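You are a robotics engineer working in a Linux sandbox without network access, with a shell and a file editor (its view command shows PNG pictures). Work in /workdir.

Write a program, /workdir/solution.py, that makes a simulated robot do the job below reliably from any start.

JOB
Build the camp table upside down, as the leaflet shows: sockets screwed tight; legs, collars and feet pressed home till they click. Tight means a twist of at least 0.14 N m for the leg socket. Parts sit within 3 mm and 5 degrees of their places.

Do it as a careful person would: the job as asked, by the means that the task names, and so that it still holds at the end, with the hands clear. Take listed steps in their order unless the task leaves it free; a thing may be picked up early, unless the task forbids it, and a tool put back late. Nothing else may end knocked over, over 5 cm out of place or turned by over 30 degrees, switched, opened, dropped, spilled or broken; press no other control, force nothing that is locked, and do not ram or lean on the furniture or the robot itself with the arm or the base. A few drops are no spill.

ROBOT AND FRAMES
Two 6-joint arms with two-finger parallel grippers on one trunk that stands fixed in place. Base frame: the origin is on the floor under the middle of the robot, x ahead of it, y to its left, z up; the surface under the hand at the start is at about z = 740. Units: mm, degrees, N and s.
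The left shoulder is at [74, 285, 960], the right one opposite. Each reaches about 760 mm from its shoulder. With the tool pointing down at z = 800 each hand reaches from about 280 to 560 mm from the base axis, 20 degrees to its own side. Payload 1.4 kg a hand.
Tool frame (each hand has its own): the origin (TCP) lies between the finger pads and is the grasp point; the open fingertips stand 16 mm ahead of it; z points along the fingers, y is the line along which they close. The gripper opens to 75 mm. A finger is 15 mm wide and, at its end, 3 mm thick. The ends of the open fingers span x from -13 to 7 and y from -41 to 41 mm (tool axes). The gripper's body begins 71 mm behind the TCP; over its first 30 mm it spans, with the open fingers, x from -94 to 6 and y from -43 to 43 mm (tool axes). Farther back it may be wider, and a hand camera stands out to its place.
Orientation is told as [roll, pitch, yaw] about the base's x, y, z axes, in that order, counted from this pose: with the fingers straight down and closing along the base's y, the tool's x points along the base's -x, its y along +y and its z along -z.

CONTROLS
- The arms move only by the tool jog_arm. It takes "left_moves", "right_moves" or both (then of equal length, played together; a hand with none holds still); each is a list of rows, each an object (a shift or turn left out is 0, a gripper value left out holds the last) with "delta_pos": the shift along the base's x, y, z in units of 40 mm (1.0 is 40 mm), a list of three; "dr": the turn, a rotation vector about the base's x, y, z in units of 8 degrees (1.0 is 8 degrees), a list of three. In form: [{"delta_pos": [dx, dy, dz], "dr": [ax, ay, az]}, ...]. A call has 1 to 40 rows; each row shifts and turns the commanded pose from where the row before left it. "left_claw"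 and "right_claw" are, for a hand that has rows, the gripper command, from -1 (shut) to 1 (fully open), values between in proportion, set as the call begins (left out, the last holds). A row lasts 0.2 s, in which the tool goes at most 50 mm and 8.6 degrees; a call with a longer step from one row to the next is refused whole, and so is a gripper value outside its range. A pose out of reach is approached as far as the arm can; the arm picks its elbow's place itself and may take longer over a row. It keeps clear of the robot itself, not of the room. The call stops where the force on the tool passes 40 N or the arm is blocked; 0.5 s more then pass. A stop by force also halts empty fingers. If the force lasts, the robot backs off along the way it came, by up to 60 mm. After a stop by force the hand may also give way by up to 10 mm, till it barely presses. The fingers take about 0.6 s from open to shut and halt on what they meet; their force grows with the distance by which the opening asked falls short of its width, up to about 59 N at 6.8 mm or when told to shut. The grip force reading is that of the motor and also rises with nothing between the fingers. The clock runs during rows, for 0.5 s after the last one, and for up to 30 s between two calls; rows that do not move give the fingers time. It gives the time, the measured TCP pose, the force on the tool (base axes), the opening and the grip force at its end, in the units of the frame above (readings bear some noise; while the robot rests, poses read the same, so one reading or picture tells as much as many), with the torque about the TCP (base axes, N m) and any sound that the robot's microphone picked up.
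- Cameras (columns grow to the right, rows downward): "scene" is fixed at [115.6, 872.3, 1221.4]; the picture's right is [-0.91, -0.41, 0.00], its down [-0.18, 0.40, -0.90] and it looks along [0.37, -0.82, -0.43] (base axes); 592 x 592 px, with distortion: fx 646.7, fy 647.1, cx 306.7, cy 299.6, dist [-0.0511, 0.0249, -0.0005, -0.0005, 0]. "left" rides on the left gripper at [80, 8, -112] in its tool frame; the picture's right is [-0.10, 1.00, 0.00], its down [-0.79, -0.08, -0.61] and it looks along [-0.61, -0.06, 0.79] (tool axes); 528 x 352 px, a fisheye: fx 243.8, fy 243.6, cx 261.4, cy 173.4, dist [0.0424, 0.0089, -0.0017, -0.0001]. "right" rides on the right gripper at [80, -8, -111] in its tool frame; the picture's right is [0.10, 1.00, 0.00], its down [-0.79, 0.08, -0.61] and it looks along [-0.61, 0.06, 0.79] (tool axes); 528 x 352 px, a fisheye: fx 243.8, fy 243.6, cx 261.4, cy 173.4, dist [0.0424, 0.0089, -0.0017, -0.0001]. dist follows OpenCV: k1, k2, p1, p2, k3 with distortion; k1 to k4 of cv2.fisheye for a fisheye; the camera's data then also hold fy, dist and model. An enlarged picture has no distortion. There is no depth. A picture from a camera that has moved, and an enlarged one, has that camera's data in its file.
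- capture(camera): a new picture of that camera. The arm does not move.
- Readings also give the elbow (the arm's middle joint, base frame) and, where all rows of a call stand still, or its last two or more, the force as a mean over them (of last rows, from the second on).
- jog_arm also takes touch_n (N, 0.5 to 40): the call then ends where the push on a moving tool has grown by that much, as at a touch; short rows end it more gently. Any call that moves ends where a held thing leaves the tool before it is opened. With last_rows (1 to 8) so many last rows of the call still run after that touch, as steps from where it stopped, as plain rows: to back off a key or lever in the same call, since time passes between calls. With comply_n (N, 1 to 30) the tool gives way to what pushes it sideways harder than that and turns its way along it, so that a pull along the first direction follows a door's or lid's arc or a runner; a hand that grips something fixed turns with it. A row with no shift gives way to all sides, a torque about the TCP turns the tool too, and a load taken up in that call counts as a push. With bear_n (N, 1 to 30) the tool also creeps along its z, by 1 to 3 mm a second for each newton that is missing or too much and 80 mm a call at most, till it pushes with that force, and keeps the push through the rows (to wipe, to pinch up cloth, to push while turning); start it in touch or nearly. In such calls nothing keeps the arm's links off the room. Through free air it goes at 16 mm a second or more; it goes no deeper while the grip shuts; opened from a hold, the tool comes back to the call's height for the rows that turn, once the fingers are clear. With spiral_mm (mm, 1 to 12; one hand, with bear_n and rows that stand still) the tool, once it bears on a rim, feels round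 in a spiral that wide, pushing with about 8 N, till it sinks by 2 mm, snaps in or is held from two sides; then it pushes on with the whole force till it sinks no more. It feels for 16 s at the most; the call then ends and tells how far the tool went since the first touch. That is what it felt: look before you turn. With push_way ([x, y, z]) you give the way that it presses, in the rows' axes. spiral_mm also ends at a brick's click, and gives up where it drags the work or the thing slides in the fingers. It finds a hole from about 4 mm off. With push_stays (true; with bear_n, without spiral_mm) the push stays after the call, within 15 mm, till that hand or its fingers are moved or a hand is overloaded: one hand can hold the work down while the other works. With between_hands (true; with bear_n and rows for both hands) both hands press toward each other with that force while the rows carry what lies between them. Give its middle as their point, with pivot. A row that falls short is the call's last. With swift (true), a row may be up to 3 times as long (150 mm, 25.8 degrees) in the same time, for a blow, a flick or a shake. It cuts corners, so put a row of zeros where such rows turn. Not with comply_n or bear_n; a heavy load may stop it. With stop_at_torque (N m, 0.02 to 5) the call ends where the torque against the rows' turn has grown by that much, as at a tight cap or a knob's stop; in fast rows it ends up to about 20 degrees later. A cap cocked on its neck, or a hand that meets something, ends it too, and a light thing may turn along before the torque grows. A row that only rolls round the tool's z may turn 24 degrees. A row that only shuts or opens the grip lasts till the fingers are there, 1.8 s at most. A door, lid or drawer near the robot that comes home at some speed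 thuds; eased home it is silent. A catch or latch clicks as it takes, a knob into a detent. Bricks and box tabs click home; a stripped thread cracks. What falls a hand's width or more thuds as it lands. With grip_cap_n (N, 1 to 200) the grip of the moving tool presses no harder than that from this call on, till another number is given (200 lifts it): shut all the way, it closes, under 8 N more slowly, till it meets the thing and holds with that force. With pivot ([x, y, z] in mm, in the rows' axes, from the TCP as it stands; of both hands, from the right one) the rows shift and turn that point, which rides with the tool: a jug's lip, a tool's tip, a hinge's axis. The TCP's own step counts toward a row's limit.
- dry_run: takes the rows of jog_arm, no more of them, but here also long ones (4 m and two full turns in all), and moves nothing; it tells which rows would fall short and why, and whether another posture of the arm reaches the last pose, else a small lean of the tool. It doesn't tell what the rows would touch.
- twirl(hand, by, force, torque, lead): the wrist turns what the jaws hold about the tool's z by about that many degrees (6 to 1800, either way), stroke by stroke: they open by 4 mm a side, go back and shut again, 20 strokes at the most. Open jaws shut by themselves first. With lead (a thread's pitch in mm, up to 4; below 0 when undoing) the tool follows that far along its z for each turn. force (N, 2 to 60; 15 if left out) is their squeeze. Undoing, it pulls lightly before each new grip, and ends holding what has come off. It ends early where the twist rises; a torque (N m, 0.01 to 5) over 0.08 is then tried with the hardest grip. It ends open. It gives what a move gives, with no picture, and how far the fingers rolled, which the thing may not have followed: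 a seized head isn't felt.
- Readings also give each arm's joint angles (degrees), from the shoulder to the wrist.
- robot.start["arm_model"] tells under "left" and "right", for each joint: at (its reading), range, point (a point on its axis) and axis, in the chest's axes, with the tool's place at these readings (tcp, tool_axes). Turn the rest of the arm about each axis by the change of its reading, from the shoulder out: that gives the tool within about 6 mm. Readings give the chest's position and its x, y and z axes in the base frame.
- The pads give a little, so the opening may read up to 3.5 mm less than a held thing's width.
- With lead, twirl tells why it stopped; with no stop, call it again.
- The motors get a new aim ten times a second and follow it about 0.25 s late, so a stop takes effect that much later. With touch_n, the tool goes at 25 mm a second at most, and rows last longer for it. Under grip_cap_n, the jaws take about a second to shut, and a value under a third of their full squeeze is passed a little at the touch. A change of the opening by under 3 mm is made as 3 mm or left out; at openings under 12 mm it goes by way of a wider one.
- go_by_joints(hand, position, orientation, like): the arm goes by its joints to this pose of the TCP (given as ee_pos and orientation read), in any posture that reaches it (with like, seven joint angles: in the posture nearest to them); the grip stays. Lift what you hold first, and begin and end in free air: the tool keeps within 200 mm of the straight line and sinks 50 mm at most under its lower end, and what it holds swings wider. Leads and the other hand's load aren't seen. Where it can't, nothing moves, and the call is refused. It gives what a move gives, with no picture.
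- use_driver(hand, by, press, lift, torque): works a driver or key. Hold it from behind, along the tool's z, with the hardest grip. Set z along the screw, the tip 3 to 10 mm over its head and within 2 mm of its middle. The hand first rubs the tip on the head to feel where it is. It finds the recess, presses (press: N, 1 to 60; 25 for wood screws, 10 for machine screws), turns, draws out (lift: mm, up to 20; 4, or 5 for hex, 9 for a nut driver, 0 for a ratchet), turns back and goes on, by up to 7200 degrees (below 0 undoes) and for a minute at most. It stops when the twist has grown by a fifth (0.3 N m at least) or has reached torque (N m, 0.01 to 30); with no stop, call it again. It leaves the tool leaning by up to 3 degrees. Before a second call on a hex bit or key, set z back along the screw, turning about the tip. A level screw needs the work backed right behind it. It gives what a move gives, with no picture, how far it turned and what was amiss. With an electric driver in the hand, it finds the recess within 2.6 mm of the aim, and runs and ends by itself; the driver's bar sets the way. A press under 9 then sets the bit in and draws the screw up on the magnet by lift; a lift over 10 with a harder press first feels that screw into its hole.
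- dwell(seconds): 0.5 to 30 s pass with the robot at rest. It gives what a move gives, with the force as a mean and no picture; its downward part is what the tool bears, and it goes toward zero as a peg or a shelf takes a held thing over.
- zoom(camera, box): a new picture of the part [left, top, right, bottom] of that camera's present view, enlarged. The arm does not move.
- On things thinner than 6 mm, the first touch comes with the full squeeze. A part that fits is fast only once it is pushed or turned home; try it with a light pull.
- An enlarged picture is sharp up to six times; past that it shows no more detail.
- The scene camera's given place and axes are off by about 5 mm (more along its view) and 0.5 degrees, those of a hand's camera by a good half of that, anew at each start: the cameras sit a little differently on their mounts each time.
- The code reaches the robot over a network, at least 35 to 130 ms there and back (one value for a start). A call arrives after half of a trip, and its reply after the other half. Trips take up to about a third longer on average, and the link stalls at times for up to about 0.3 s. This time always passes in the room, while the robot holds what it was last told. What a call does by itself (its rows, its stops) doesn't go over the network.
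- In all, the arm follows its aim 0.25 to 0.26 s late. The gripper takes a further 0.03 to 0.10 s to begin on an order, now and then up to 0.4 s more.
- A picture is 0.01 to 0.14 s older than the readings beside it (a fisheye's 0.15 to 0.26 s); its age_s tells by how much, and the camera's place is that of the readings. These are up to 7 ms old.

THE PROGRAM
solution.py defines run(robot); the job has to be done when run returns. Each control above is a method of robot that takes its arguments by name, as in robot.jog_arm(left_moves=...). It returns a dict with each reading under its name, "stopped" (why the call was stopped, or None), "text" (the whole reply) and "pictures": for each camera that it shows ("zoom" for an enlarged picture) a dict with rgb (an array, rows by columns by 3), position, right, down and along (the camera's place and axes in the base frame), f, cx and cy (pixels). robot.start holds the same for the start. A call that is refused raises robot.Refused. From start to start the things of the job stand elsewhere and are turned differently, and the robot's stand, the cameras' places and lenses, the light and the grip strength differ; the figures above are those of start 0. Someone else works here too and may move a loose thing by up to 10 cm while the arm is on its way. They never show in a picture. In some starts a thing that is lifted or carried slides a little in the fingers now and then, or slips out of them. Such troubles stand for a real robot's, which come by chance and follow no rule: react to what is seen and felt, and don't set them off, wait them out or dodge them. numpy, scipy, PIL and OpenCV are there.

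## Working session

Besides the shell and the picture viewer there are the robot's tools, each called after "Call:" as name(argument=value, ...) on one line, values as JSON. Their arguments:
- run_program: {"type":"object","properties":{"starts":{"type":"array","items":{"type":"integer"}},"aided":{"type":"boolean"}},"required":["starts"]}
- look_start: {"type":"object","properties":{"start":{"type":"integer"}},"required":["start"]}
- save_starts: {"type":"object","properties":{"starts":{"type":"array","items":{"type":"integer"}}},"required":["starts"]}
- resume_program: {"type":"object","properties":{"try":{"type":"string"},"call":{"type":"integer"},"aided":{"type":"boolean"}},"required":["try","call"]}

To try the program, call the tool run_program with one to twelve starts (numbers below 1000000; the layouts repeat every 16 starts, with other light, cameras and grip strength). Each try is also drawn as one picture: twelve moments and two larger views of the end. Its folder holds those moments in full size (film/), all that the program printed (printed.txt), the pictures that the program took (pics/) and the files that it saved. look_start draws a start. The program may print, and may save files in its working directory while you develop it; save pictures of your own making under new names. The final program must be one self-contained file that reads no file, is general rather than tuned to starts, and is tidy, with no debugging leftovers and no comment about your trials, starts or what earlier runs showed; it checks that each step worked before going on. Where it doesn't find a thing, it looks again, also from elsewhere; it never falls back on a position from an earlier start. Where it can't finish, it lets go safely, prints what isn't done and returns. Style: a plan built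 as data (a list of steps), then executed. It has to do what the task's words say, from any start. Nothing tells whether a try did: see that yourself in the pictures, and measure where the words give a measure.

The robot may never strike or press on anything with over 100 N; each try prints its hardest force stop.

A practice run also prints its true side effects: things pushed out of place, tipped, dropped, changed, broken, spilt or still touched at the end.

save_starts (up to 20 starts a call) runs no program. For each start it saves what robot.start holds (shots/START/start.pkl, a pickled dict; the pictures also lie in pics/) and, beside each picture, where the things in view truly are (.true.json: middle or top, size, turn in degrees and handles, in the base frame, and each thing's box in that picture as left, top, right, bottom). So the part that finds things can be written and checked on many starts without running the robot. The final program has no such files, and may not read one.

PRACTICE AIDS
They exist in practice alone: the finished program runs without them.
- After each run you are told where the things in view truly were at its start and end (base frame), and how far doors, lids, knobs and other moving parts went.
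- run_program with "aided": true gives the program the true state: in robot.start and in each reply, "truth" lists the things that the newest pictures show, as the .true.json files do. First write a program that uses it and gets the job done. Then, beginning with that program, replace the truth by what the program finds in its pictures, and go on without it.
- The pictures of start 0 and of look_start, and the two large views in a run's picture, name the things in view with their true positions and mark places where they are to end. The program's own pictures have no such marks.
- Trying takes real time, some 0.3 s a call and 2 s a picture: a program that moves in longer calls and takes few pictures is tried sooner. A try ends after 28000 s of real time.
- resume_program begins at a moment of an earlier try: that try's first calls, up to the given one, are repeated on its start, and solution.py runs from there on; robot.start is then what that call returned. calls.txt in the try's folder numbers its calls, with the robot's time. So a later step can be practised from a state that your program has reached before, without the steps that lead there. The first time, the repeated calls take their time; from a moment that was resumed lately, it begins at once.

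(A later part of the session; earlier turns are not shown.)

Call:
run_program(starts=[32,33,34,35,36,37,38,39,40,41,42,43])

```text
start 32: the program ran to its end; ended at 2236 s after 1354 calls; force stops 0; side effects: none; picture: runs/028_start32/film.png
truly, at the start (base frame, mm): long brace middle [435.0, 435.0, 763.0], turned 0.0 degrees; short brace middle [435.0, 319.0, 763.0], turned 0.0 degrees; long brace middle [435.0, 377.0, 763.0], turned 0.0 degrees; short brace middle [435.0, 261.0, 763.0], turned 0.0 degrees; leg socket middle [369.0, -227.0, 765.0], turned 128.0 degrees; table leg middle [550.0, -162.0, 831.0], turned -90.0 degrees; lock collar middle [374.0, -164.0, 757.0], turned 56.0 degrees; rubber foot middle [465.0, -162.0, 762.0], turned -90.0 degrees; leg socket middle [516.0, -404.0, 754.0], turned 124.0 degrees; table leg middle [550.0, -219.0, 831.0], turned -90.0 degrees; lock collar middle [440.0, -224.0, 757.0], turned 167.0 degrees; rubber foot middle [570.0, -423.0, 751.0], turned -133.0 degrees; leg socket middle [628.0, -298.0, 754.0], turned -20.0 degrees; table leg middle [550.0, -276.0, 831.0], turned -90.0 degrees; lock collar middle [443.0, -318.0, 757.0], turned 43.0 degrees; rubber foot middle [512.0, -288.0, 762.0], turned -141.0 degrees
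truly, at the end (base frame, mm): long brace middle [349.0, 78.0, 865.0], turned 74.0 degrees; short brace middle [466.0, 180.0, 875.0], turned -16.0 degrees; long brace middle [513.0, 32.0, 865.0], turned -106.0 degrees; short brace middle [395.0, -70.0, 875.0], turned -16.0 degrees; leg socket middle [549.0, 157.0, 777.0], turned 56.0 degrees; table leg middle [549.0, 157.0, 855.0], turned -25.0 degrees; lock collar middle [549.0, 157.0, 887.0], turned 80.0 degrees; rubber foot middle [549.0, 157.0, 931.0], turned -82.0 degrees; leg socket middle [314.0, -47.0, 777.0], turned -145.0 degrees; table leg middle [477.0, -93.0, 855.0], turned -76.0 degrees; lock collar middle [477.0, -93.0, 887.0], turned -158.0 degrees; rubber foot middle [477.0, -93.0, 931.0], turned -98.0 degrees; leg socket middle [477.0, -93.0, 777.0], turned -31.0 degrees; table leg middle [385.0, 203.0, 855.0], turned -37.0 degrees; lock collar middle [385.0, 203.0, 887.0], turned 178.0 degrees; rubber foot middle [385.0, 203.0, 931.0], turned -82.0 degrees

start 33: the program ran to its end; ended at 3449 s after 1801 calls; force stops 0; side effects: none; picture: runs/028_start33/film.png
truly, at the start (base frame, mm): long brace middle [435.0, 485.0, 763.0], turned 0.0 degrees; short brace middle [435.0, 369.0, 763.0], turned 0.0 degrees; long brace middle [435.0, 427.0, 763.0], turned 0.0 degrees; short brace middle [435.0, 311.0, 763.0], turned 0.0 degrees; leg socket middle [311.0, -354.0, 754.0], turned 169.0 degrees; table leg middle [550.0, -112.0, 831.0], turned -90.0 degrees; lock collar middle [362.0, -114.0, 757.0], turned -143.0 degrees; rubber foot middle [465.0, -112.0, 762.0], turned -90.0 degrees; leg socket middle [246.0, -258.0, 753.0], turned 123.0 degrees; table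 leg middle [550.0, -169.0, 831.0], turned -90.0 degrees; lock collar middle [637.0, -226.0, 746.0], turned 177.0 degrees; rubber foot middle [573.0, -367.0, 751.0], turned 14.0 degrees; leg socket middle [451.0, -376.0, 754.0], turned -65.0 degrees; table leg middle [550.0, -226.0, 831.0], turned -90.0 degrees; lock collar middle [390.0, -226.0, 757.0], turned -90.0 degrees; rubber foot middle [445.0, -246.0, 762.0], turned 105.0 degrees
truly, at the end (base frame, mm): long brace middle [500.0, 88.0, 870.0], turned -103.0 degrees; short brace middle [435.0, 369.0, 763.0], turned 0.0 degrees; long brace middle [515.0, 82.0, 860.0], turned 70.0 degrees; short brace middle [447.0, 234.0, 875.0], turned -13.0 degrees; leg socket middle [305.0, -1.0, 777.0], turned -72.0 degrees; table leg middle [529.0, 214.0, 855.0], turned -94.0 degrees; lock collar middle [529.0, 214.0, 887.0], turned -98.0 degrees; rubber foot middle [529.0, 214.0, 931.0], turned -83.0 degrees; leg socket middle [364.0, 252.0, 777.0], turned 99.0 degrees; table leg middle [470.0, -39.0, 855.0], turned -72.0 degrees; lock collar middle [364.0, 252.0, 887.0], turned -106.0 degrees; rubber foot middle [573.0, -367.0, 751.0], turned 14.0 degrees; leg socket middle [529.0, 214.0, 777.0], turned 66.0 degrees; table leg middle [364.0, 252.0, 855.0], turned -23.0 degrees; lock collar middle [390.0, -226.0, 757.0], turned -90.0 degrees; rubber foot middle [445.0, -246.0, 762.0], turned 105.0 degrees

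start 34: the program ran to its end; ended at 2413 s after 1561 calls; force stops 0; side effects: none; picture: runs/028_start34/film.png
truly, at the start (base frame, mm): long brace middle [535.0, 385.0, 763.0], turned 0.0 degrees; short brace middle [535.0, 269.0, 763.0], turned 0.0 degrees; long brace middle [535.0, 327.0, 763.0], turned 0.0 degrees; short brace middle [535.0, 211.0, 763.0], turned 0.0 degrees; leg socket middle [364.0, -110.0, 760.0], turned -161.0 degrees; table leg middle [650.0, -212.0, 831.0], turned -90.0 degrees; lock collar middle [461.0, -212.0, 757.0], turned -91.0 degrees; rubber foot middle [553.0, -193.0, 762.0], turned 21.0 degrees; leg socket middle [390.0, -278.0, 765.0], turned -87.0 degrees; table leg middle [650.0, -269.0, 831.0], turned -90.0 degrees; lock collar middle [557.0, -239.0, 757.0], turned 25.0 degrees; rubber foot middle [744.0, -292.0, 751.0], turned 104.0 degrees; leg socket middle [419.0, -440.0, 754.0], turned -66.0 degrees; table leg middle [650.0, -326.0, 831.0], turned -90.0 degrees; lock collar middle [603.0, -373.0, 757.0], turned -164.0 degrees; rubber foot middle [530.0, -316.0, 762.0], turned 169.0 degrees
truly, at the end (base frame, mm): long brace middle [535.0, 385.0, 763.0], turned 0.0 degrees; short brace middle [535.0, 269.0, 763.0], turned 0.0 degrees; long brace middle [430.0, 19.0, 865.0], turned -103.0 degrees; short brace middle [543.0, 125.0, 873.0], turned -14.0 degrees; leg socket middle [626.0, 105.0, 777.0], turned -134.0 degrees; table leg middle [626.0, 105.0, 855.0], turned -65.0 degrees; lock collar middle [399.0, -107.0, 887.0], turned -64.0 degrees; rubber foot middle [626.0, 105.0, 931.0], turned -12.0 degrees; leg socket middle [461.0, 145.0, 777.0], turned -167.0 degrees;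 table leg middle [461.0, 145.0, 855.0], turned -44.0 degrees; lock collar middle [626.0, 105.0, 887.0], turned 52.0 degrees; rubber foot middle [744.0, -292.0, 751.0], turned 104.0 degrees; leg socket middle [419.0, -440.0, 754.0], turned -66.0 degrees; table leg middle [399.0, -107.0, 855.0], turned -53.0 degrees; lock collar middle [603.0, -373.0, 757.0], turned -164.0 degrees; rubber foot middle [536.0, 209.0, 762.0], turned -131.0 degrees

start 35: the program ran to its end; ended at 2546 s after 1547 calls; force stops 0; side effects: none; picture: runs/028_start35/film.png
truly, at the start (base frame, mm): long brace middle [485.0, 385.0, 763.0], turned 0.0 degrees; short brace middle [485.0, 269.0, 763.0], turned 0.0 degrees; long brace middle [485.0, 327.0, 763.0], turned 0.0 degrees; short brace middle [485.0, 211.0, 763.0], turned 0.0 degrees; leg socket middle [351.0, -336.0, 765.0], turned -103.0 degrees; table leg middle [600.0, -212.0, 831.0], turned -90.0 degrees; lock collar middle [440.0, -212.0, 757.0], turned -90.0 degrees; leg socket middle [554.0, -454.0, 754.0], turned -88.0 degrees; table leg middle [600.0, -269.0, 831.0], turned -90.0 degrees; lock collar middle [299.0, -128.0, 746.0], turned 40.0 degrees; rubber foot middle [391.0, -387.0, 762.0], turned 21.0 degrees; leg socket middle [299.0, -444.0, 754.0], turned -172.0 degrees; table leg middle [600.0, -326.0, 831.0], turned -90.0 degrees; lock collar middle [440.0, -326.0, 757.0], turned -90.0 degrees; rubber foot middle [543.0, -338.0, 762.0], turned -97.0 degrees; leg socket middle [308.0, -235.0, 754.0], turned -98.0 degrees
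truly, at the end (base frame, mm): long brace middle [382.0, 38.0, 865.0], turned -106.0 degrees; short brace middle [499.0, 141.0, 875.0], turned -16.0 degrees; long brace middle [546.0, -7.0, 865.0], turned -106.0 degrees; short brace middle [430.0, -109.0, 875.0], turned -16.0 degrees; leg socket middle [581.0, 119.0, 777.0], turned -124.0 degrees; table leg middle [581.0, 119.0, 855.0], turned -124.0 degrees; lock collar middle [581.0, 119.0, 887.0], turned -132.0 degrees; rubber foot middle [581.0, 119.0, 931.0], turned -24.0 degrees; leg socket middle [348.0, -86.0, 777.0], turned -109.0 degrees; table leg middle [511.0, -132.0, 855.0], turned -66.0 degrees; lock collar middle [299.0, -128.0, 746.0], turned 40.0 degrees; rubber foot middle [511.0, -132.0, 931.0], turned 57.0 degrees; leg socket middle [511.0, -132.0, 777.0], turned -145.0 degrees; table leg middle [417.0, 164.0, 855.0], turned -38.0 degrees; lock collar middle [440.0, -326.0, 757.0], turned -90.0 degrees; rubber foot middle [417.0, 164.0, 931.0], turned -41.0 degrees

start 36: the program ran to its end; ended at 4898 s after 1943 calls; force stops 0; side effects: ct leg is still touched; picture: runs/028_start36/film.png
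truly, at the start (base frame, mm): long brace middle [535.0, 485.0, 763.0], turned 0.0 degrees; short brace middle [535.0, 369.0, 763.0], turned 0.0 degrees; long brace middle [535.0, 427.0, 763.0], turned 0.0 degrees; short brace middle [535.0, 311.0, 763.0], turned 0.0 degrees; leg socket middle [354.0, -143.0, 754.0], turned -86.0 degrees; table leg middle [650.0, -112.0, 831.0], turned -90.0 degrees; lock collar middle [468.0, -89.0, 757.0], turned -134.0 degrees; rubber foot middle [565.0, -112.0, 762.0], turned -90.0 degrees; leg socket middle [491.0, -355.0, 754.0], turned 163.0 degrees; table leg middle [650.0, -169.0, 831.0], turned -90.0 degrees; lock collar middle [539.0, -190.0, 757.0], turned -96.0 degrees; rubber foot middle [419.0, -293.0, 762.0], turned -172.0 degrees; leg socket middle [696.0, -374.0, 754.0], turned -107.0 degrees; table leg middle [650.0, -226.0, 831.0], turned -90.0 degrees; lock collar middle [526.0, -228.0, 757.0], turned 9.0 degrees; rubber foot middle [565.0, -226.0, 762.0], turned -90.0 degrees
truly, at the end (base frame, mm): long brace middle [468.0, 704.0, 763.0], turned 5.0 degrees; short brace middle [477.0, 588.0, 763.0], turned 5.0 degrees; long brace middle [472.0, 646.0, 763.0], turned 5.0 degrees; short brace middle [482.0, 530.0, 763.0], turned 5.0 degrees; leg socket middle [604.0, 195.0, 777.0], turned -2.0 degrees; table leg middle [634.0, 119.0, 831.0], turned -98.0 degrees; lock collar middle [450.0, 126.0, 757.0], turned -129.0 degrees; rubber foot middle [549.0, 112.0, 762.0], turned -85.0 degrees; leg socket middle [491.0, -355.0, 754.0], turned 163.0 degrees; table leg middle [604.0, 93.0, 761.0], turned -164.0 degrees; lock collar middle [530.0, 32.0, 757.0], turned -91.0 degrees; rubber foot middle [420.0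, -81.0, 762.0], turned -167.0 degrees; leg socket middle [700.0, -375.0, 754.0], turned -40.0 degrees; table leg middle [644.0, 6.0, 831.0], turned -93.0 degrees; lock collar middle [521.0, -6.0, 757.0], turned 15.0 degrees; rubber foot middle [559.0, -2.0, 762.0], turned -85.0 degrees

start 37: the program ran to its end; ended at 2729 s after 1651 calls; force stops 0; side effects: none; picture: runs/028_start37/film.png
truly, at the start (base frame, mm): long brace middle [435.0, 585.0, 763.0], turned 0.0 degrees; short brace middle [435.0, 469.0, 763.0], turned 0.0 degrees; long brace middle [435.0, 527.0, 763.0], turned 0.0 degrees; short brace middle [435.0, 411.0, 763.0], turned 0.0 degrees; leg socket middle [282.0, 217.0, 765.0], turned 103.0 degrees; table leg middle [550.0, -12.0, 831.0], turned -90.0 degrees; lock collar middle [390.0, -12.0, 757.0], turned -90.0 degrees; rubber foot middle [484.0, -15.0, 762.0], turned 33.0 degrees; leg socket middle [476.0, -275.0, 754.0], turned -92.0 degrees; table leg middle [550.0, -69.0, 831.0], turned -90.0 degrees; lock collar middle [290.0, 145.0, 757.0], turned -35.0 degrees; rubber foot middle [381.0, -206.0, 762.0], turned -41.0 degrees; leg socket middle [631.0, -115.0, 754.0], turned 8.0 degrees; table leg middle [550.0, -126.0, 831.0], turned -90.0 degrees; lock collar middle [513.0, -123.0, 757.0], turned 151.0 degrees; rubber foot middle [411.0, -141.0, 762.0], turned 29.0 degrees
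truly, at the end (base frame, mm): long brace middle [501.0, 205.0, 865.0], turned -103.0 degrees; short brace middle [435.0, 469.0, 763.0], turned 0.0 degrees; long brace middle [431.0, 526.0, 763.0], turned 0.0 degrees; short brace middle [388.0, 98.0, 873.0], turned -13.0 degrees; leg socket middle [245.0, 215.0, 754.0], turned -180.0 degrees; table leg middle [306.0, 118.0, 855.0], turned -90.0 degrees; lock collar middle [531.0, 332.0, 887.0], turned -44.0 degrees; rubber foot middle [553.0, 424.0, 762.0], turned 74.0 degrees; leg socket middle [531.0, 332.0, 777.0], turned 118.0 degrees; table leg middle [531.0, 332.0, 855.0], turned -62.0 degrees; lock collar middle [263.0, 145.0, 750.0], turned -90.0 degrees; rubber foot middle [531.0, 332.0, 931.0], turned 25.0 degrees; leg socket middle [306.0, 118.0, 777.0], turned 141.0 degrees; table leg middle [471.0, 79.0, 855.0], turned -89.0 degrees; lock collar middle [471.0, 79.0, 887.0], turned 160.0 degrees; rubber foot middle [471.0, 79.0, 931.0], turned 57.0 degrees

start 38: the program ran to its end; ended at 4657 s after 1808 calls; force stops 0; side effects: none; picture: runs/028_start38/film.png
truly, at the start (base frame, mm): long brace middle [485.0, 435.0, 763.0], turned 0.0 degrees; short brace middle [485.0, 319.0, 763.0], turned 0.0 degrees; long brace middle [485.0, 377.0, 763.0], turned 0.0 degrees; short brace middle [485.0, 261.0, 763.0], turned 0.0 degrees; leg socket middle [482.0, -231.0, 765.0], turned 0.0 degrees; table leg middle [600.0, -162.0, 831.0], turned -90.0 degrees; lock collar middle [440.0, -148.0, 757.0], turned -150.0 degrees; rubber foot middle [486.0, -138.0, 762.0], turned 106.0 degrees; leg socket middle [540.0, -240.0, 765.0], turned -3.0 degrees; table leg middle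 [600.0, -219.0, 831.0], turned -90.0 degrees; lock collar middle [309.0, -235.0, 746.0], turned 7.0 degrees; rubber foot middle [307.0, 5.0, 751.0], turned -64.0 degrees; leg socket middle [301.0, -132.0, 754.0], turned 113.0 degrees; table leg middle [600.0, -276.0, 831.0], turned -90.0 degrees; lock collar middle [440.0, -276.0, 757.0], turned -90.0 degrees; rubber foot middle [513.0, -330.0, 762.0], turned 145.0 degrees
truly, at the end (base frame, mm): long brace middle [357.0, -139.0, 903.0], turned -101.0 degrees; short brace middle [470.0, -27.0, 929.0], turned -10.0 degrees; long brace middle [525.0, -169.0, 865.0], turned -102.0 degrees; short brace middle [416.0, -279.0, 878.0], turned -11.0 degrees; leg socket middle [385.0, -7.0, 777.0], turned -155.0 degrees; table leg middle [551.0, -42.0, 855.0], turned 19.0 degrees; lock collar middle [332.0, -262.0, 892.0], turned -174.0 degrees; rubber foot middle [436.0, -324.0, 762.0], turned 101.0 degrees; leg socket middle [499.0, -296.0, 777.0], turned -94.0 degrees; table leg middle [499.0, -296.0, 855.0], turned -72.0 degrees; lock collar middle [361.0, 169.0, 757.0], turned 14.0 degrees; rubber foot middle [472.0, 349.0, 762.0], turned -5.0 degrees; leg socket middle [551.0, -42.0, 777.0], turned 105.0 degrees; table leg middle [385.0, -7.0, 855.0], turned -33.0 degrees; lock collar middle [552.0, -42.0, 922.0], turned -41.0 degrees; rubber foot middle [512.0, -339.0, 762.0], turned 154.0 degrees

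start 39: the program ran to its end; ended at 2478 s after 1680 calls; force stops 0; side effects: none; picture: runs/028_start39/film.png
truly, at the start (base frame, mm): long brace middle [535.0, 335.0, 763.0], turned 0.0 degrees; short brace middle [535.0, 219.0, 763.0], turned 0.0 degrees; long brace middle [535.0, 277.0, 763.0], turned 0.0 degrees; short brace middle [535.0, 161.0, 763.0], turned 0.0 degrees; leg socket middle [565.0, -507.0, 754.0], turned 122.0 degrees; table leg middle [650.0, -262.0, 831.0], turned -90.0 degrees; lock collar middle [492.0, -247.0, 757.0], turned 143.0 degrees; rubber foot middle [542.0, -251.0, 762.0], turned -130.0 degrees; leg socket middle [341.0, -123.0, 760.0], turned -165.0 degrees; table leg middle [650.0, -319.0, 831.0], turned -90.0 degrees; lock collar middle [378.0, -238.0, 757.0], turned -111.0 degrees; rubber foot middle [617.0, -314.0, 762.0], turned 3.0 degrees; leg socket middle [356.0, -310.0, 754.0], turned 74.0 degrees; table leg middle [650.0, -376.0, 831.0], turned -90.0 degrees; lock collar middle [486.0, -398.0, 757.0], turned -3.0 degrees; rubber foot middle [565.0, -376.0, 762.0], turned -90.0 degrees
truly, at the end (base frame, mm): long brace middle [535.0, 335.0, 763.0], turned 0.0 degrees; short brace middle [535.0, 219.0, 763.0], turned 0.0 degrees; long brace middle [442.0, -20.0, 865.0], turned -107.0 degrees; short brace middle [485.0, -170.0, 873.0], turned -17.0 degrees; leg socket middle [404.0, -145.0, 777.0], turned 89.0 degrees; table leg middle [643.0, 54.0, 856.0], turned -49.0 degrees; lock collar middle [566.0, -195.0, 887.0], turned 155.0 degrees; rubber foot middle [485.0, 272.0, 762.0], turned -40.0 degrees; leg socket middle [643.0, 54.0, 777.0], turned -152.0 degrees; table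 leg middle [566.0, -195.0, 855.0], turned -77.0 degrees; lock collar middle [480.0, 104.0, 887.0], turned -86.0 degrees; rubber foot middle [566.0, -195.0, 931.0], turned 26.0 degrees; leg socket middle [480.0, 104.0, 777.0], turned -126.0 degrees; table leg middle [480.0, 104.0, 855.0], turned -35.0 degrees; lock collar middle [404.0, -145.0, 887.0], turned 43.0 degrees; rubber foot middle [511.0, -282.0, 762.0], turned -76.0 degrees

start 40: the program ran to its end; ended at 1961 s after 1116 calls; force stops 0; side effects: none; picture: runs/028_start40/film.png
truly, at the start (base frame, mm): long brace middle [485.0, 435.0, 763.0], turned 0.0 degrees; short brace middle [485.0, 319.0, 763.0], turned 0.0 degrees; long brace middle [485.0, 377.0, 763.0], turned 0.0 degrees; short brace middle [485.0, 261.0, 763.0], turned 0.0 degrees; leg socket middle [286.0, -136.0, 753.0], turned -149.0 degrees; table leg middle [600.0, -162.0, 831.0], turned -90.0 degrees; lock collar middle [449.0, -148.0, 757.0], turned 145.0 degrees; rubber foot middle [515.0, -162.0, 762.0], turned -90.0 degrees; leg socket middle [394.0, -226.0, 765.0], turned -158.0 degrees; table leg middle [600.0, -219.0, 831.0], turned -90.0 degrees; lock collar middle [450.0, -392.0, 746.0], turned 10.0 degrees; rubber foot middle [661.0, -243.0, 751.0], turned -117.0 degrees; leg socket middle [512.0, -427.0, 754.0], turned -163.0 degrees; table leg middle [600.0, -276.0, 831.0], turned -90.0 degrees; lock collar middle [508.0, -294.0, 757.0], turned 55.0 degrees; rubber foot middle [552.0, -276.0, 762.0], turned 32.0 degrees
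truly, at the end (base frame, mm): long brace middle [485.0, 435.0, 763.0], turned 0.0 degrees; short brace middle [485.0, 319.0, 763.0], turned 0.0 degrees; long brace middle [550.0, 57.0, 865.0], turned -94.0 degrees; short brace middle [485.0, 261.0, 763.0], turned 0.0 degrees; leg socket middle [128.0, -118.0, 60.0], turned 121.0 degrees; table leg middle [560.0, 187.0, 855.0], turned -112.0 degrees; lock collar middle [560.0, 187.0, 887.0], turned -175.0 degrees; rubber foot middle [560.0, 187.0, 931.0], turned -26.0 degrees; leg socket middle [560.0, 187.0, 777.0], turned -36.0 degrees; table leg middle [540.0, -72.0, 855.0], turned -75.0 degrees; lock collar middle [450.0, -392.0, 746.0], turned 10.0 degrees; rubber foot middle [661.0, -243.0, 751.0], turned -117.0 degrees; leg socket middle [540.0, -72.0, 777.0], turned -144.0 degrees; table leg middle [600.0, -276.0, 831.0], turned -90.0 degrees; lock collar middle [540.0, -72.0, 887.0], turned 83.0 degrees; rubber foot middle [459.0, -6.0, 768.0], turned 74.0 degrees

start 41: the program ran to its end; ended at 2630 s after 1475 calls; force stops 0; side effects: ct foot is still touched; picture: runs/028_start41/film.png
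truly, at the start (base frame, mm): long brace middle [385.0, 485.0, 763.0], turned 0.0 degrees; short brace middle [385.0, 369.0, 763.0], turned 0.0 degrees; long brace middle [385.0, 427.0, 763.0], turned 0.0 degrees; short brace middle [385.0, 311.0, 763.0], turned 0.0 degrees; leg socket middle [201.0, -325.0, 754.0], turned -130.0 degrees; table leg middle [500.0, -112.0, 831.0], turned -90.0 degrees; lock collar middle [317.0, -98.0, 757.0], turned -118.0 degrees; rubber foot middle [380.0, -88.0, 762.0], turned -29.0 degrees; leg socket middle [351.0, -356.0, 754.0], turned 123.0 degrees; table leg middle [500.0, -169.0, 831.0], turned -90.0 degrees; lock collar middle [461.0, -291.0, 757.0], turned -146.0 degrees; leg socket middle [236.0, -94.0, 765.0], turned 44.0 degrees; table leg middle [500.0, -226.0, 831.0], turned -90.0 degrees; lock collar middle [340.0, -226.0, 757.0], turned -90.0 degrees; rubber foot middle [453.0, -241.0, 762.0], turned 176.0 degrees; leg socket middle [382.0, -164.0, 765.0], turned 144.0 degrees
truly, at the end (base frame, mm): long brace middle [286.0, 128.0, 865.0], turned -104.0 degrees; short brace middle [401.0, 233.0, 875.0], turned -14.0 degrees; long brace middle [452.0, 86.0, 865.0], turned -104.0 degrees; short brace middle [336.0, -19.0, 875.0], turned -14.0 degrees; leg socket middle [254.0, 2.0, 777.0], turned 71.0 degrees; table leg middle [483.0, 212.0, 855.0], turned -106.0 degrees; lock collar middle [483.0, 212.0, 887.0], turned -90.0 degrees; rubber foot middle [483.0, 212.0, 931.0], turned -61.0 degrees; leg socket middle [419.0, -40.0, 777.0], turned 46.0 degrees; table leg middle [419.0, -40.0, 855.0], turned -75.0 degrees; lock collar middle [254.0, 2.0, 887.0], turned -111.0 degrees; rubber foot middle [320.0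, 237.0, 945.0], turned 43.0 degrees; leg socket middle [483.0, 212.0, 777.0], turned 180.0 degrees; table leg middle [318.0, 254.0, 855.0], turned -107.0 degrees; lock collar middle [419.0, -40.0, 887.0], turned -75.0 degrees; rubber foot middle [419.0, -40.0, 931.0], turned -159.0 degrees

start 42: the program ran to its end; ended at 2236 s after 1404 calls; force stops 0; side effects: none; picture: runs/028_start42/film.png
truly, at the start (base frame, mm): long brace middle [485.0, 435.0, 763.0], turned 0.0 degrees; short brace middle [485.0, 319.0, 763.0], turned 0.0 degrees; long brace middle [485.0, 377.0, 763.0], turned 0.0 degrees; short brace middle [485.0, 261.0, 763.0], turned 0.0 degrees; leg socket middle [346.0, -293.0, 765.0], turned 178.0 degrees; table leg middle [600.0, -162.0, 831.0], turned -90.0 degrees; lock collar middle [426.0, -139.0, 757.0], turned -164.0 degrees; rubber foot middle [542.0, -144.0, 762.0], turned -115.0 degrees; leg socket middle [347.0, -347.0, 765.0], turned -178.0 degrees; table leg middle [600.0, -219.0, 831.0], turned -90.0 degrees; lock collar middle [571.0, -417.0, 746.0], turned -12.0 degrees; rubber foot middle [420.0, -233.0, 762.0], turned -5.0 degrees; leg socket middle [431.0, -419.0, 754.0], turned 156.0 degrees; table leg middle [600.0, -276.0, 831.0], turned -90.0 degrees; lock collar middle [440.0, -276.0, 757.0], turned -90.0 degrees; rubber foot middle [515.0, -276.0, 762.0], turned -90.0 degrees
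truly, at the end (base frame, mm): long brace middle [362.0, 86.0, 865.0], turned -104.0 degrees; short brace middle [477.0, 191.0, 873.0], turned -14.0 degrees; long brace middle [543.0, 39.0, 861.0], turned -112.0 degrees; short brace middle [412.0, -60.0, 875.0], turned -14.0 degrees; leg socket middle [394.0, 212.0, 777.0], turned 36.0 degrees; table leg middle [559.0, 170.0, 855.0], turned 14.0 degrees; lock collar middle [559.0, 170.0, 887.0], turned -128.0 degrees; rubber foot middle [559.0, 170.0, 931.0], turned -90.0 degrees; leg socket middle [494.0, -82.0, 777.0], turned 176.0 degrees; table leg middle [494.0, -82.0, 855.0], turned -76.0 degrees; lock collar middle [330.0, -40.0, 887.0], turned 34.0 degrees; rubber foot middle [495.0, -82.0, 931.0], turned 9.0 degrees; leg socket middle [330.0, -40.0, 777.0], turned -128.0 degrees; table leg middle [394.0, 212.0, 855.0], turned -36.0 degrees; lock collar middle [494.0, -82.0, 887.0], turned -66.0 degrees; rubber foot middle [394.0, 212.0, 931.0], turned -36.0 degrees

start 43: the program ran to its end; ended at 2266 s after 1440 calls; force stops 0; side effects: none; picture: runs/028_start43/film.png
truly, at the start (base frame, mm): long brace middle [435.0, 385.0, 763.0], turned 0.0 degrees; short brace middle [435.0, 269.0, 763.0], turned 0.0 degrees; long brace middle [435.0, 327.0, 763.0], turned 0.0 degrees; short brace middle [435.0, 211.0, 763.0], turned 0.0 degrees; leg socket middle [237.0, -100.0, 760.0], turned 167.0 degrees; table leg middle [550.0, -212.0, 831.0], turned -90.0 degrees; lock collar middle [371.0, -220.0, 757.0], turned -92.0 degrees; rubber foot middle [481.0, -204.0, 762.0], turned -90.0 degrees; leg socket middle [615.0, -301.0, 754.0], turned -50.0 degrees; table leg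 middle [550.0, -269.0, 831.0], turned -90.0 degrees; lock collar middle [588.0, -489.0, 746.0], turned 20.0 degrees; rubber foot middle [608.0, -398.0, 751.0], turned -3.0 degrees; leg socket middle [298.0, -294.0, 765.0], turned -44.0 degrees; table leg middle [550.0, -326.0, 831.0], turned -90.0 degrees; lock collar middle [390.0, -326.0, 757.0], turned -90.0 degrees; rubber foot middle [465.0, -326.0, 762.0], turned -90.0 degrees
truly, at the end (base frame, mm): long brace middle [337.0, 37.0, 865.0], turned -106.0 degrees; short brace middle [454.0, 141.0, 875.0], turned -16.0 degrees; long brace middle [500.0, -8.0, 865.0], turned -106.0 degrees; short brace middle [384.0, -110.0, 875.0], turned -16.0 degrees; leg socket middle [535.0, 117.0, 777.0], turned -149.0 degrees; table leg middle [535.0, 117.0, 855.0], turned 22.0 degrees; lock collar middle [535.0, 117.0, 887.0], turned -50.0 degrees; rubber foot middle [535.0, 117.0, 931.0], turned -53.0 degrees; leg socket middle [302.0, -87.0, 777.0], turned -100.0 degrees; table leg middle [372.0, 163.0, 855.0], turned -37.0 degrees; lock collar middle [466.0, -133.0, 887.0], turned 68.0 degrees; rubber foot middle [372.0, 163.0, 931.0], turned 65.0 degrees; leg socket middle [466.0, -133.0, 777.0], turned 171.0 degrees; table leg middle [466.0, -133.0, 855.0], turned -67.0 degrees; lock collar middle [390.0, -326.0, 757.0], turned -90.0 degrees; rubber foot middle [466.0, -133.0, 931.0], turned -64.0 degrees
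```

```bash
cd /workdir; for s in 32 33 34 35 36 37 38 39 40 41 42 43; do echo "== $s $(grep -e 'END pics' runs/028_start$s/out.txt)"; grep -e FAILED -e CRASH -e 'Error' -e 'Not done' -e 'is built' runs/028_start$s/out.txt | sed -e 's/  */ /g' -e 's/FAILED //' -e 's/perform //'| cut -c1-125 | head -14; done
```

```text
== 32 [1354 2236] END pics 324 cpu 286
[320 640] _perform2 socket/0 a socket isn't where it should be
[831 1508] _perform2 long brace/2 the long brace is stuck on the legs
[1223 2044] _perform2 foot/0 the foot didn't go on
The table is built.
== 33 [1801 3449] END pics 446 cpu 1466
[161 348] _perform2 socket/1 the socket and its seat can't be made out
[557 1105] _perform2 socket/1 the socket and its seat can't be made out
[800 1506] _perform2 leg/2 no clear path for the left arm
[801 1509] _perform2 leg/2 no clear path for the left arm
[875 1602] _perform2 leg/2 the leg didn't go on
[945 1712] _perform2 long brace/0 a long brace isn't where it should be
[1050 2469] _perform2 long brace/0 the long brace is stuck on the legs
[1371 2918] _perform2 foot/0 the foot didn't go on
[1462 3036] _perform2 foot/3 the foot didn't go on
[1550 3146] _perform2 foot/0 the foot didn't go on
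[1639 3255] _perform2 foot/3 the foot didn't go on
[1725 3353] _perform2 foot/0 the foot didn't go on
Not done: leg at corner 2, long brace at corner 2, short brace at corner 0, collar at corner 2, foot at corner 0, foot at cor
== 34 [1561 2413] END pics 442 cpu 596
[327 681] _perform2 socket/0 a socket isn't where it should be
[362 775] _perform2 socket/2 a pose is out of the right arm's reach
[430 862] _perform2 socket/0 the socket and its seat can't be made out
[540 1076] _perform2 socket/0 a socket isn't where it should be
[812 1506] _perform2 collar/1 no clear path for the left arm
[813 1511] _perform2 collar/3 no clear path for the left arm
[915 1648] _perform2 collar/3 a collar isn't where it should be
[1115 1900] _perform2 foot/3 the foot didn't go on
[1200 1995] _perform2 foot/2 the foot didn't go on
[1288 2095] _perform2 foot/3 the foot didn't go on
[1372 2191] _perform2 foot/2 the foot didn't go on
[1458 2289] _perform2 foot/3 the foot didn't go on
[1548 2392] _perform2 foot/2 the foot didn't go on
Not done: socket at corner 0, leg at corner 0, long brace at corner 0, short brace at corner 0, collar at corner 0, foot at c
== 35 [1547 2546] END pics 394 cpu 399
[142 334] _perform2 socket/1 the socket and its seat can't be made out
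[261 573] _perform2 socket/0 something is in the right hand's way
[271 584] _perform2 socket/2 something is in the right hand's way
[435 886] _perform2 socket/0 the socket and its seat can't be made out
[1113 1967] _perform2 collar/3 no collar can be reached
[1113 1967] _perform2 collar/2 no collar can be reached
[1113 1967] _perform2 collar/3 no collar can be reached
[1113 1967] _perform2 collar/2 no collar can be reached
[1113 1967] _perform2 collar/3 no collar can be reached
[1113 1967] _perform2 collar/2 no collar can be reached
[1247 2155] _perform2 foot/0 the foot didn't go on
[1343 2267] _perform2 foot/3 the foot didn't go on
[1465 2424] _perform2 foot/0 the foot didn't go on
Not done: collar at corner 3, collar at corner 2
== 36 [1943 4898] END pics 1453 cpu 3517
[241 645] _perform2 socket/1 a socket isn't where it should be
[438 1189] _perform2 socket/3 a socket isn't where it should be
[659 1793] _perform2 socket/0 a socket isn't where it should be
[868 2338] _perform2 socket/2 a socket isn't where it should be
[927 2510] _perform2 socket/1 a socket isn't where it should be
[960 2590] _perform2 socket/3 a socket isn't where it should be
[1162 2975] _perform2 socket/2 a socket isn't where it should be
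[1360 3529] _perform2 socket/1 a socket isn't where it should be
[1545 4028] _perform2 socket/3 no socket can be reached
[1545 4028] _perform2 socket/2 no socket can be reached
[1556 4078] _perform2 leg/0 the right arm was stopped: stopped in row 3 (right hand): the arm was blocked (hand on something 
[1575 4105] g right the leg and its seat can't be made out
[1597 4140] g right the leg and its seat can't be made out
[1617 4168] g right the leg and its seat can't be made out
== 37 [1651 2729] END pics 565 cpu 875
[110 275] _perform2 socket/1 a socket isn't where it should be
[148 358] _perform2 socket/3 a socket isn't where it should be
[377 780] _perform2 socket/2 the socket and its seat can't be made out
[571 1112] _perform2 socket/3 a socket isn't where it should be
[709 1364] _perform2 socket/3 a socket isn't where it should be
[934 1838] _perform2 long brace/0 the long brace and its seat can't be made out
[980 1899] _perform2 long brace/0 the long brace and its seat can't be made out
[1298 2306] _perform2 foot/1 the foot didn't go on
[1426 2462] _perform2 foot/2 the foot didn't go on
[1553 2612] _perform2 foot/2 the foot didn't go on
[1637 2705] _perform2 foot/2 the foot didn't go on
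Not done: socket at corner 3, leg at corner 3, long brace at corner 2, short brace at corner 1, collar at corner 3, foot at c
== 38 [1808 4658] END pics 493 cpu 2446
[734 1281] _perform2 long brace/0 the long brace is stuck on the legs
[808 1373] _perform2 long brace/2 the long brace is stuck on the legs
[834 1419] _perform2 long brace/2 the long brace is stuck on the legs
[856 1457] _perform2 long brace/2 the long brace is stuck on the legs
[895 1503] _perform2 short brace/0 the short brace is stuck on the legs
[944 1563] _perform2 short brace/1 the short brace is stuck on the legs
[966 1596] _perform2 short brace/0 the short brace is stuck on the legs
[989 1626] _perform2 short brace/1 a short brace isn't where it should be
[1072 2256] _perform2 short brace/0 the short brace is stuck on the legs
[1123 2755] _perform2 short brace/1 no short brace can be found
[1161 2830] _perform2 collar/1 the collar didn't click
[1277 2971] _perform2 collar/3 something is in the left hand's way
[1279 2973] g left the collar can't be put there as it is held
[1303 3010] _perform2 collar/2 something is in the left hand's way
== 39 [1680 2478] END pics 358 cpu 274
[629 1141] _perform2 leg/1 the leg didn't click
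[761 1334] _perform2 leg/1 the left fingers didn't close on the part as they should
[780 1358] _perform2 leg/1 the left fingers didn't close on the part as they should
[1012 1679] _perform2 foot/0 a foot isn't where it should be
[1097 1775] _perform2 foot/3 the foot didn't go on
[1185 1881] _perform2 foot/2 the foot didn't go on
[1270 1978] _perform2 foot/0 the foot didn't go on
[1362 2089] _perform2 foot/3 the foot didn't go on
[1447 2193] _perform2 foot/2 the foot didn't go on
[1573 2344] _perform2 foot/3 the foot didn't go on
[1664 2453] _perform2 foot/2 the foot didn't go on
Not done: leg at corner 1, long brace at corner 0, short brace at corner 1, collar at corner 1, foot at corner 1, foot at cor
== 40 [1116 1961] END pics 431 cpu 766
[288 637] _perform2 socket/3 something is in the right hand's way
[428 881] _perform2 socket/2 a socket isn't where it should be
[504 1071] _perform2 socket/3 a socket isn't where it should be
[521 1099] _perform2 socket/2 a socket isn't where it should be
[540 1127] _perform2 socket/3 a socket isn't where it should be
[557 1152] _perform2 socket/2 a socket isn't where it should be
[932 1754] _perform2 foot/0 a foot isn't where it should be
[1014 1841] _perform2 foot/0 the foot didn't go on
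[1102 1938] _perform2 foot/0 the foot didn't go on
Not done: socket at corner 3, socket at corner 2, leg at corner 3, leg at corner 2, long brace at corner 2, short brace at co
== 41 [1475 2629] END pics 447 cpu 633
[100 282] _perform2 socket/1 something is in the left hand's way
[131 333] _perform2 socket/3 no clear path for the right arm
[144 353] _perform2 socket/0 a socket isn't where it should be
[168 410] _perform2 socket/2 a socket isn't where it should be
[369 864] _perform2 socket/0 a socket isn't where it should be
[1088 2103] _perform2 collar/3 something is in the left hand's way
[1139 2177] _perform2 collar/3 no collar can be reached
[1139 2177] _perform2 collar/3 no collar can be reached
[1249 2321] _perform2 foot/0 the foot didn't go on
[1262 2344] _perform2 foot/3 no clear path for the left arm
[1338 2435] _perform2 foot/2 the foot didn't go on
[1393 2510] _perform2 foot/3 a foot isn't where it should be
[1470 2621] _perform2 foot/3 the foot and its seat can't be made out
[1471 2623] g right a pose is out of the right arm's reach
== 42 [1404 2236] END pics 363 cpu 378
[134 302] _perform2 socket/1 the left fingers didn't close on the part as they should
[146 314] g left a socket isn't where it should be
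[954 1641] _perform2 short brace/0 the short brace is stuck on the legs
The table is built.
== 43 [1440 2266] END pics 374 cpu 409
[1010 1734] _perform2 collar/0 the collar and its seat can't be made out
[1101 1832] _perform2 collar/3 the collar didn't go on
[1194 1952] _perform2 collar/3 no collar can be reached
[1194 1952] _perform2 collar/3 no collar can be reached
[1351 2145] _perform2 foot/3 the foot didn't go on
Not done: collar at corner 3
```

```bash
cd /workdir; W=170 dev/o 028_start32 270 322 all | grep -v -e ' obs ' | cut -c1-170 | tail -48
```

```text
[270 542] . twist [334.4 193.8 798.2] lag [ 1.6 0. -0.2 -1.6 2.6 0.2] F [ 1.8 -0.5 -0.2] Mz 0.03 w 23.2
[271 544] . grip [333.7 194.9 798.1] lag [ 1.5 -0.3 -0. -0.9 1.5 0.3] F [ 0. -1. -0.4] Mz 0.01 w 44.1
[273 550] . screw [332.8 198.9 798.1] lag [-1.4 0.8 0.2 -0.2 1.3 -0.4] F [ 0.5 -0.4 0. ] Mz -0.04 w 44.1
[276 554] . grip [334. 201.4 797.4] lag [ 0.2 0. 0.2 -0.8 0. 0.1] F [-1.1 -0.1 0.2] Mz 0.0 w 24.4
[277 560] . twist [334.6 195.2 797.6] lag [ 1.5 -0. 0.1 -1.6 1.9 0.2] F [ 0.4 -1.1 -0.5] Mz 0.01 w 24.4
[278 562] . grip [334.7 195.5 797.6] lag [ 1.5 -0. 0.3 -1.7 1.6 0.2] F [0.4 0.2 0.3] Mz 0.04 w 44.4
[280 568] . screw [332.4 199.7 796.5] lag [-1.3 0.9 0.2 0.3 0.9 0.7] F [-0.1 0.2 -0.7] Mz 0.0 w 44.4
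[284 574] . grip [332.3 200.1 796. ] lag [ 0.3 -0. 0.1 -0.1 0.8 0.6] F [-1. 0. 0.4] Mz -0.03 w 24.9
[285 579] . twist [334.2 197.3 796.2] lag [ 1.1 -0. -0. -1.1 -0.1 1.1] F [ 1.5 -0.2 -0.6] Mz 0.03 w 24.9
[286 581] . grip [334.2 197.2 796.5] lag [ 1.1 0.1 0.1 -1.1 0.1 0.8] F [ 0.2 0.3 -1.1] Mz 0.01 w 43.8
[288 587] . screw [333.7 200.4 796.6] lag [-1.4 0.8 0. -1.7 1.3 -0. ] F [ 0.6 0.8 -0.3] Mz 0.0 w 43.8
[292 593] . grip [333.6 201.4 797.3] lag [ 0.5 -0.1 0.3 -0.3 0.5 -0.3] F [-0.8 -0.2 1.4] Mz 0.0 w 24.4
[293 598] . twist [334.1 199.1 797.8] lag [ 0.4 0. -0.3 -1.3 -1.5 -1.1] F [-0.1 -1. 2.6] Mz 0.06 w 24.4
[294 600] . grip [333.6 198.9 797.7] lag [ 0.4 0.1 0.2 -0.8 -1.3 -1. ] F [-0.5 0.1 0.6] Mz 0.0 w 44.4
[296 606] . screw [331.7 201.2 796.1] lag [-0.8 0.9 0.2 0.2 0.5 0.4] F [ 1.2 0.3 -0.3] Mz 0.01 w 44.4
[298 609] . grip [332.1 201.1 796. ] lag [-0.2 0.2 -0.3 -0.4 0.2 0. ] F [-0.3 0.2 0.7] Mz -0.13 w 22.6
[299 610] . screw [334.8 203.5 795.8] lag [-0.3 0.7 -1.8 -4.5 -0.2 -1.6] F [-1.6 -0.3 0.2] Mz 0.29 w 22.6
[301 611] . screw [337.8 205.1 795.8] lag [-0.3 0.7 -1.7 -5. 0.2 -1.5] F [-0.9 -0.8 -0.2] Mz 0.14 w 22.6
[303 613] . screw [341.2 206.7 795.9] lag [-0.3 0.7 -2.3 -5.5 0.6 -1.6] F [-0.1 0.2 1.1] Mz 0.24 w 22.6
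[305 614] . screw [343. 207.2 795.7] lag [-0.6 0.5 -1.6 -2.8 0.6 0.8] F [ 0.1 -0.4 -0.1] Mz 0.31 w 22.6
[306 615] . grip [342.8 208.5 796. ] lag [-0.8 0.5 -1. -2.6 -0.7 0.5] F [-0.4 0.1 0.1] Mz 0.02 w 44.4
[307 617] CHECKPOINT cp02 pics 101 cpu 133
[307 617] perform socket/0
[307 617] screw socket/0
[307 617] deliver socket/0
[307 617] route socket [ 524.1 -399.1 753.7] [M(right ga110+ w30 [-8.9 0. 3.3] S[ 374.7 -250.9 767.5]t96) M(right ga60+ w24 [-8.2 0. 39.1] S[489.3 -64.9 757.2]t0)] 1s
[307 617] shift_aside <socket board None> M(right ga110+ w30 [-8.9 0. 3.3] S[ 374.7 -250.9 767.5]t96)
[307 617] grasp <socket board None> M(right ga110+ w30 [-8.9 0. 3.3] S[ 374.7 -250.9 767.5]t96)
[308 619] . grip [ 292.6 -241.8 1047. ] lag [ 0. -0.4 -0.2 0.8 -0.4 0.9] F [-0.3 0.6 0.5] Mz -0.01 w 44.4
[311 629] remeasure right <socket board None>
[312 629] refit socket [ 522.9 -402.5 754.1] tilt 96.3 q0.28 v0.1 moved [-0. -0. -9.7 -1. -3.3 0.4]
[312 629] = False
[312 629] confirm right <socket board None>
[313 629] remeasure right <socket board None>
[314 629] refit socket [ 522.8 -402.4 754.1] tilt 96.3 q0.34 v0.1 moved [ 0. -0. -8.7 -1.1 -3.2 0.4]
[314 629] = False
[316 635] remeasure right <socket board None>
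[317 635] refit socket [ 520.8 -401.5 754.2] tilt 96.3 q0.21 v0.1 moved [-0. 0. 11.9 -3.1 -2.4 0.6]
[317 635] = False
[319 640] remeasure right <socket board None>
[320 640] refit socket [ 526.4 -398. 754.3] tilt 96.3 q0.01 v0.3 moved [ 0. -0. -13.8 2.7 1.3 0.6]
[320 640] = False
[320 640] SETBACK a socket isn't where it should be
[320 640] FAILED _perform2 socket/0 a socket isn't where it should be
[320 640] recover
[320 640] survey {'socket': 4, 'leg': 4, 'long brace': 2, 'short brace': 2, 'collar': 4, 'foot': 4}
[322 645] inspect right view None
```

```bash
cd /workdir; for s in 34 36 37 40 41 42; do echo == $s; grep -B14 "FAILED.*socket isn't where" runs/028_start$s/out.txt | grep -e 'refit' -e FAILED | sed -e 's/  */ /g' -e 's/FAILED.*/--/' -e 's/ moved.*//' -e 's/refit socket//' | tr '\n' ' ' | sed 's/-- /\n/g' | head -6 | cut -c1-250; done
```

```text
== 34
[321 673]  [ 649. -456.6 753.6] tilt 96.6 q0.61 v0.2 [324 678]  [ 647.3 -455.8 754.1] tilt 96.6 q0.79 v0.2 [327 681]  [ 647. -456.9 753.4] tilt 97.4 q0.55 v0.2 [327 681] 
[534 1070]  [ 661. -465.6 757. ] tilt 96.1 q0.05 v1.0 [537 1073]  [ 662.7 -440.7 756.4] tilt 96.1 q0.02 v1.0 [540 1076]  [ 641.5 -440.3 756.5] tilt 96.1 q0.00 v1.0 [540 1076] 
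== 36
[235 635]  [ 356.9 -148. 756.2] tilt 94.8 q0.08 v0.2 [238 640]  [ 367.9 -150.6 763.3] tilt 94.8 q0.09 v0.5 [241 645]  [ 359.4 -146.3 755.2] tilt 94.9 q0.14 v0.1 [241 645] 
[432 1179]  [ 360.3 -145.5 754.5] tilt 95.0 q0.05 v0.1 [435 1183]  [ 367.8 -145.4 754.4] tilt 95.0 q0.25 v0.3 [438 1189]  [ 358.9 -145.5 754.2] tilt 95.1 q0.12 v0.1 [438 1189] 
[653 1783]  [ 368.4 -148.5 752.8] tilt 95.7 q0.12 v0.2 [656 1788]  [ 354.8 -153.8 752.8] tilt 95.7 q0.08 v0.2 [659 1793]  [ 360.7 -148.9 752.9] tilt 95.7 q0.15 v0.2 [659 1793] 
[862 2329]  [ 362.4 -148.9 752.3] tilt 95.9 q0.36 v0.1 [865 2333]  [ 357.1 -155.8 752.2] tilt 95.8 q0.07 v0.2 [868 2338]  [ 360.5 -149.3 752.4] tilt 95.9 q0.13 v0.1 [868 2338] 
[921 2501]  [ 358.7 -162.6 752.5] tilt 95.7 q0.20 v0.4 [924 2505]  [ 367.7 -140.6 752.1] tilt 95.6 q0.21 v0.4 [927 2510]  [ 364.3 -148.8 752.1] tilt 95.8 q0.23 v0.1 [927 2510] 
[954 2582]  [ 361.1 -153.3 752.2] tilt 96.1 q0.06 v0.2 [957 2586]  [ 352.6 -147.9 752. ] tilt 96.1 q0.19 v0.1 [960 2590]  [ 365. -148.2 752. ] tilt 96.0 q0.21 v0.1 [960 2590] 
== 37
[104 267]  [ 427.2 -237. 750.3] tilt 96.4 q0.23 v0.5 [107 272]  [ 420.3 -256.6 750.2] tilt 96.3 q0.09 v0.2 [110 275]  [ 415.5 -255.3 750.4] tilt 96.3 q0.09 v0.1 [110 275] 
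[142 351]  [ 424.7 -237.2 751.3] tilt 96.8 q0.17 v0.5 [145 355]  [ 419.6 -254.4 751. ] tilt 96.8 q0.27 v0.1 [148 358]  [ 414.1 -254.8 750.8] tilt 96.8 q0.19 v0.2 [148 358] 
[565 1103]  [ 613.5 -104.7 754.6] tilt 96.5 q0.29 v0.3 [568 1108]  [ 629.2 -110.1 753.8] tilt 96.2 q0.44 v0.4 [571 1112]  [ 635.3 -107.3 753.5] tilt 96.2 q0.89 v0.1 [571 1112] 
[703 1357]  [610.1 -96.7 755.4] tilt 96.2 q0.11 v0.9 [706 1361]  [ 627.9 -117.4 754.3] tilt 96.2 q0.00 v1.0 [709 1364]  [ 607.7 -110.1 754.5] tilt 95.9 q0.14 v0.8 [709 1364] 
== 40
[422 874]  [ 629.4 -403.4 754.7] tilt 96.4 q0.15 v0.2 [425 878]  [ 631.8 -403.6 754.8] tilt 96.5 q0.13 v0.2 [428 881]  [ 625.3 -397.4 754.5] tilt 96.6 q0.35 v0.2 [428 881] 
[498 1064]  [ 622.4 -393.8 756. ] tilt 96.1 q0.25 v0.4 [501 1068]  [ 631.6 -403.5 754.6] tilt 96.0 q0.20 v0.2 [504 1071]  [ 670.5 -399.7 755. ] tilt 96.0 q0.04 v0.4 [504 1071] 
[515 1090]  [ 633.9 -401.9 755.9] tilt 96.6 q0.91 v0.2 [518 1096]  [ 630.5 -387.3 755. ] tilt 96.4 q0.34 v0.4 [521 1099]  [ 634.9 -399.9 754.6] tilt 96.4 q0.91 v0.1 [521 1099] 
[534 1120]  [ 625.1 -399.1 754.3] tilt 96.6 q0.18 v0.3 [537 1124]  [ 632.5 -404.3 754.9] tilt 96.4 q0.18 v0.1 [540 1127]  [ 621.5 -394.8 755.2] tilt 96.4 q0.23 v0.4 [540 1127] 
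[551 1145]  [ 628.1 -400.7 754.6] tilt 97.0 q0.34 v0.2 [554 1149]  [ 630.9 -399.7 755.1] tilt 96.8 q0.19 v0.1 [557 1152]  [ 626.7 -399.4 755.8] tilt 96.7 q0.21 v0.2 [557 1152] 
== 41
[138 346]  [ 176.3 -136.1 757.9] tilt 96.7 q0.20 v1.0 [141 349]  [ 176. -135.2 757.8] tilt 96.8 q0.20 v1.0 [144 353]  [ 184.2 -120. 757.8] tilt 96.6 q0.12 v1.0 [144 353] 
[162 401]  [ 355.1 -345.3 757.6] tilt 96.4 q0.19 v0.3 [165 406]  [ 349.1 -364.4 757.6] tilt 96.3 q0.04 v0.3 [168 410]  [ 345.6 -356.1 757.6] tilt 96.4 q0.03 v0.0 [168 410] 
[363 852]  [ 341.1 -339.2 756.4] tilt 96.4 q0.17 v0.7 [366 859]  [ 344.9 -352.4 756.3] tilt 96.4 q0.10 v0.1 [369 864]  [ 346.5 -357.1 756.3] tilt 96.4 q0.00 v0.1 [369 864] 
== 42
[140 307]  [ 364.4 -175.6 764.2] tilt 96.0 q0.38 v1.0 [143 311]  [ 371. -190.1 762.9] tilt 96.5 q0.24 v1.0 [146 314]  [ 384.6 -200.8 762.9] tilt 96.2 q0.22 v1.0 [146 314] 
```

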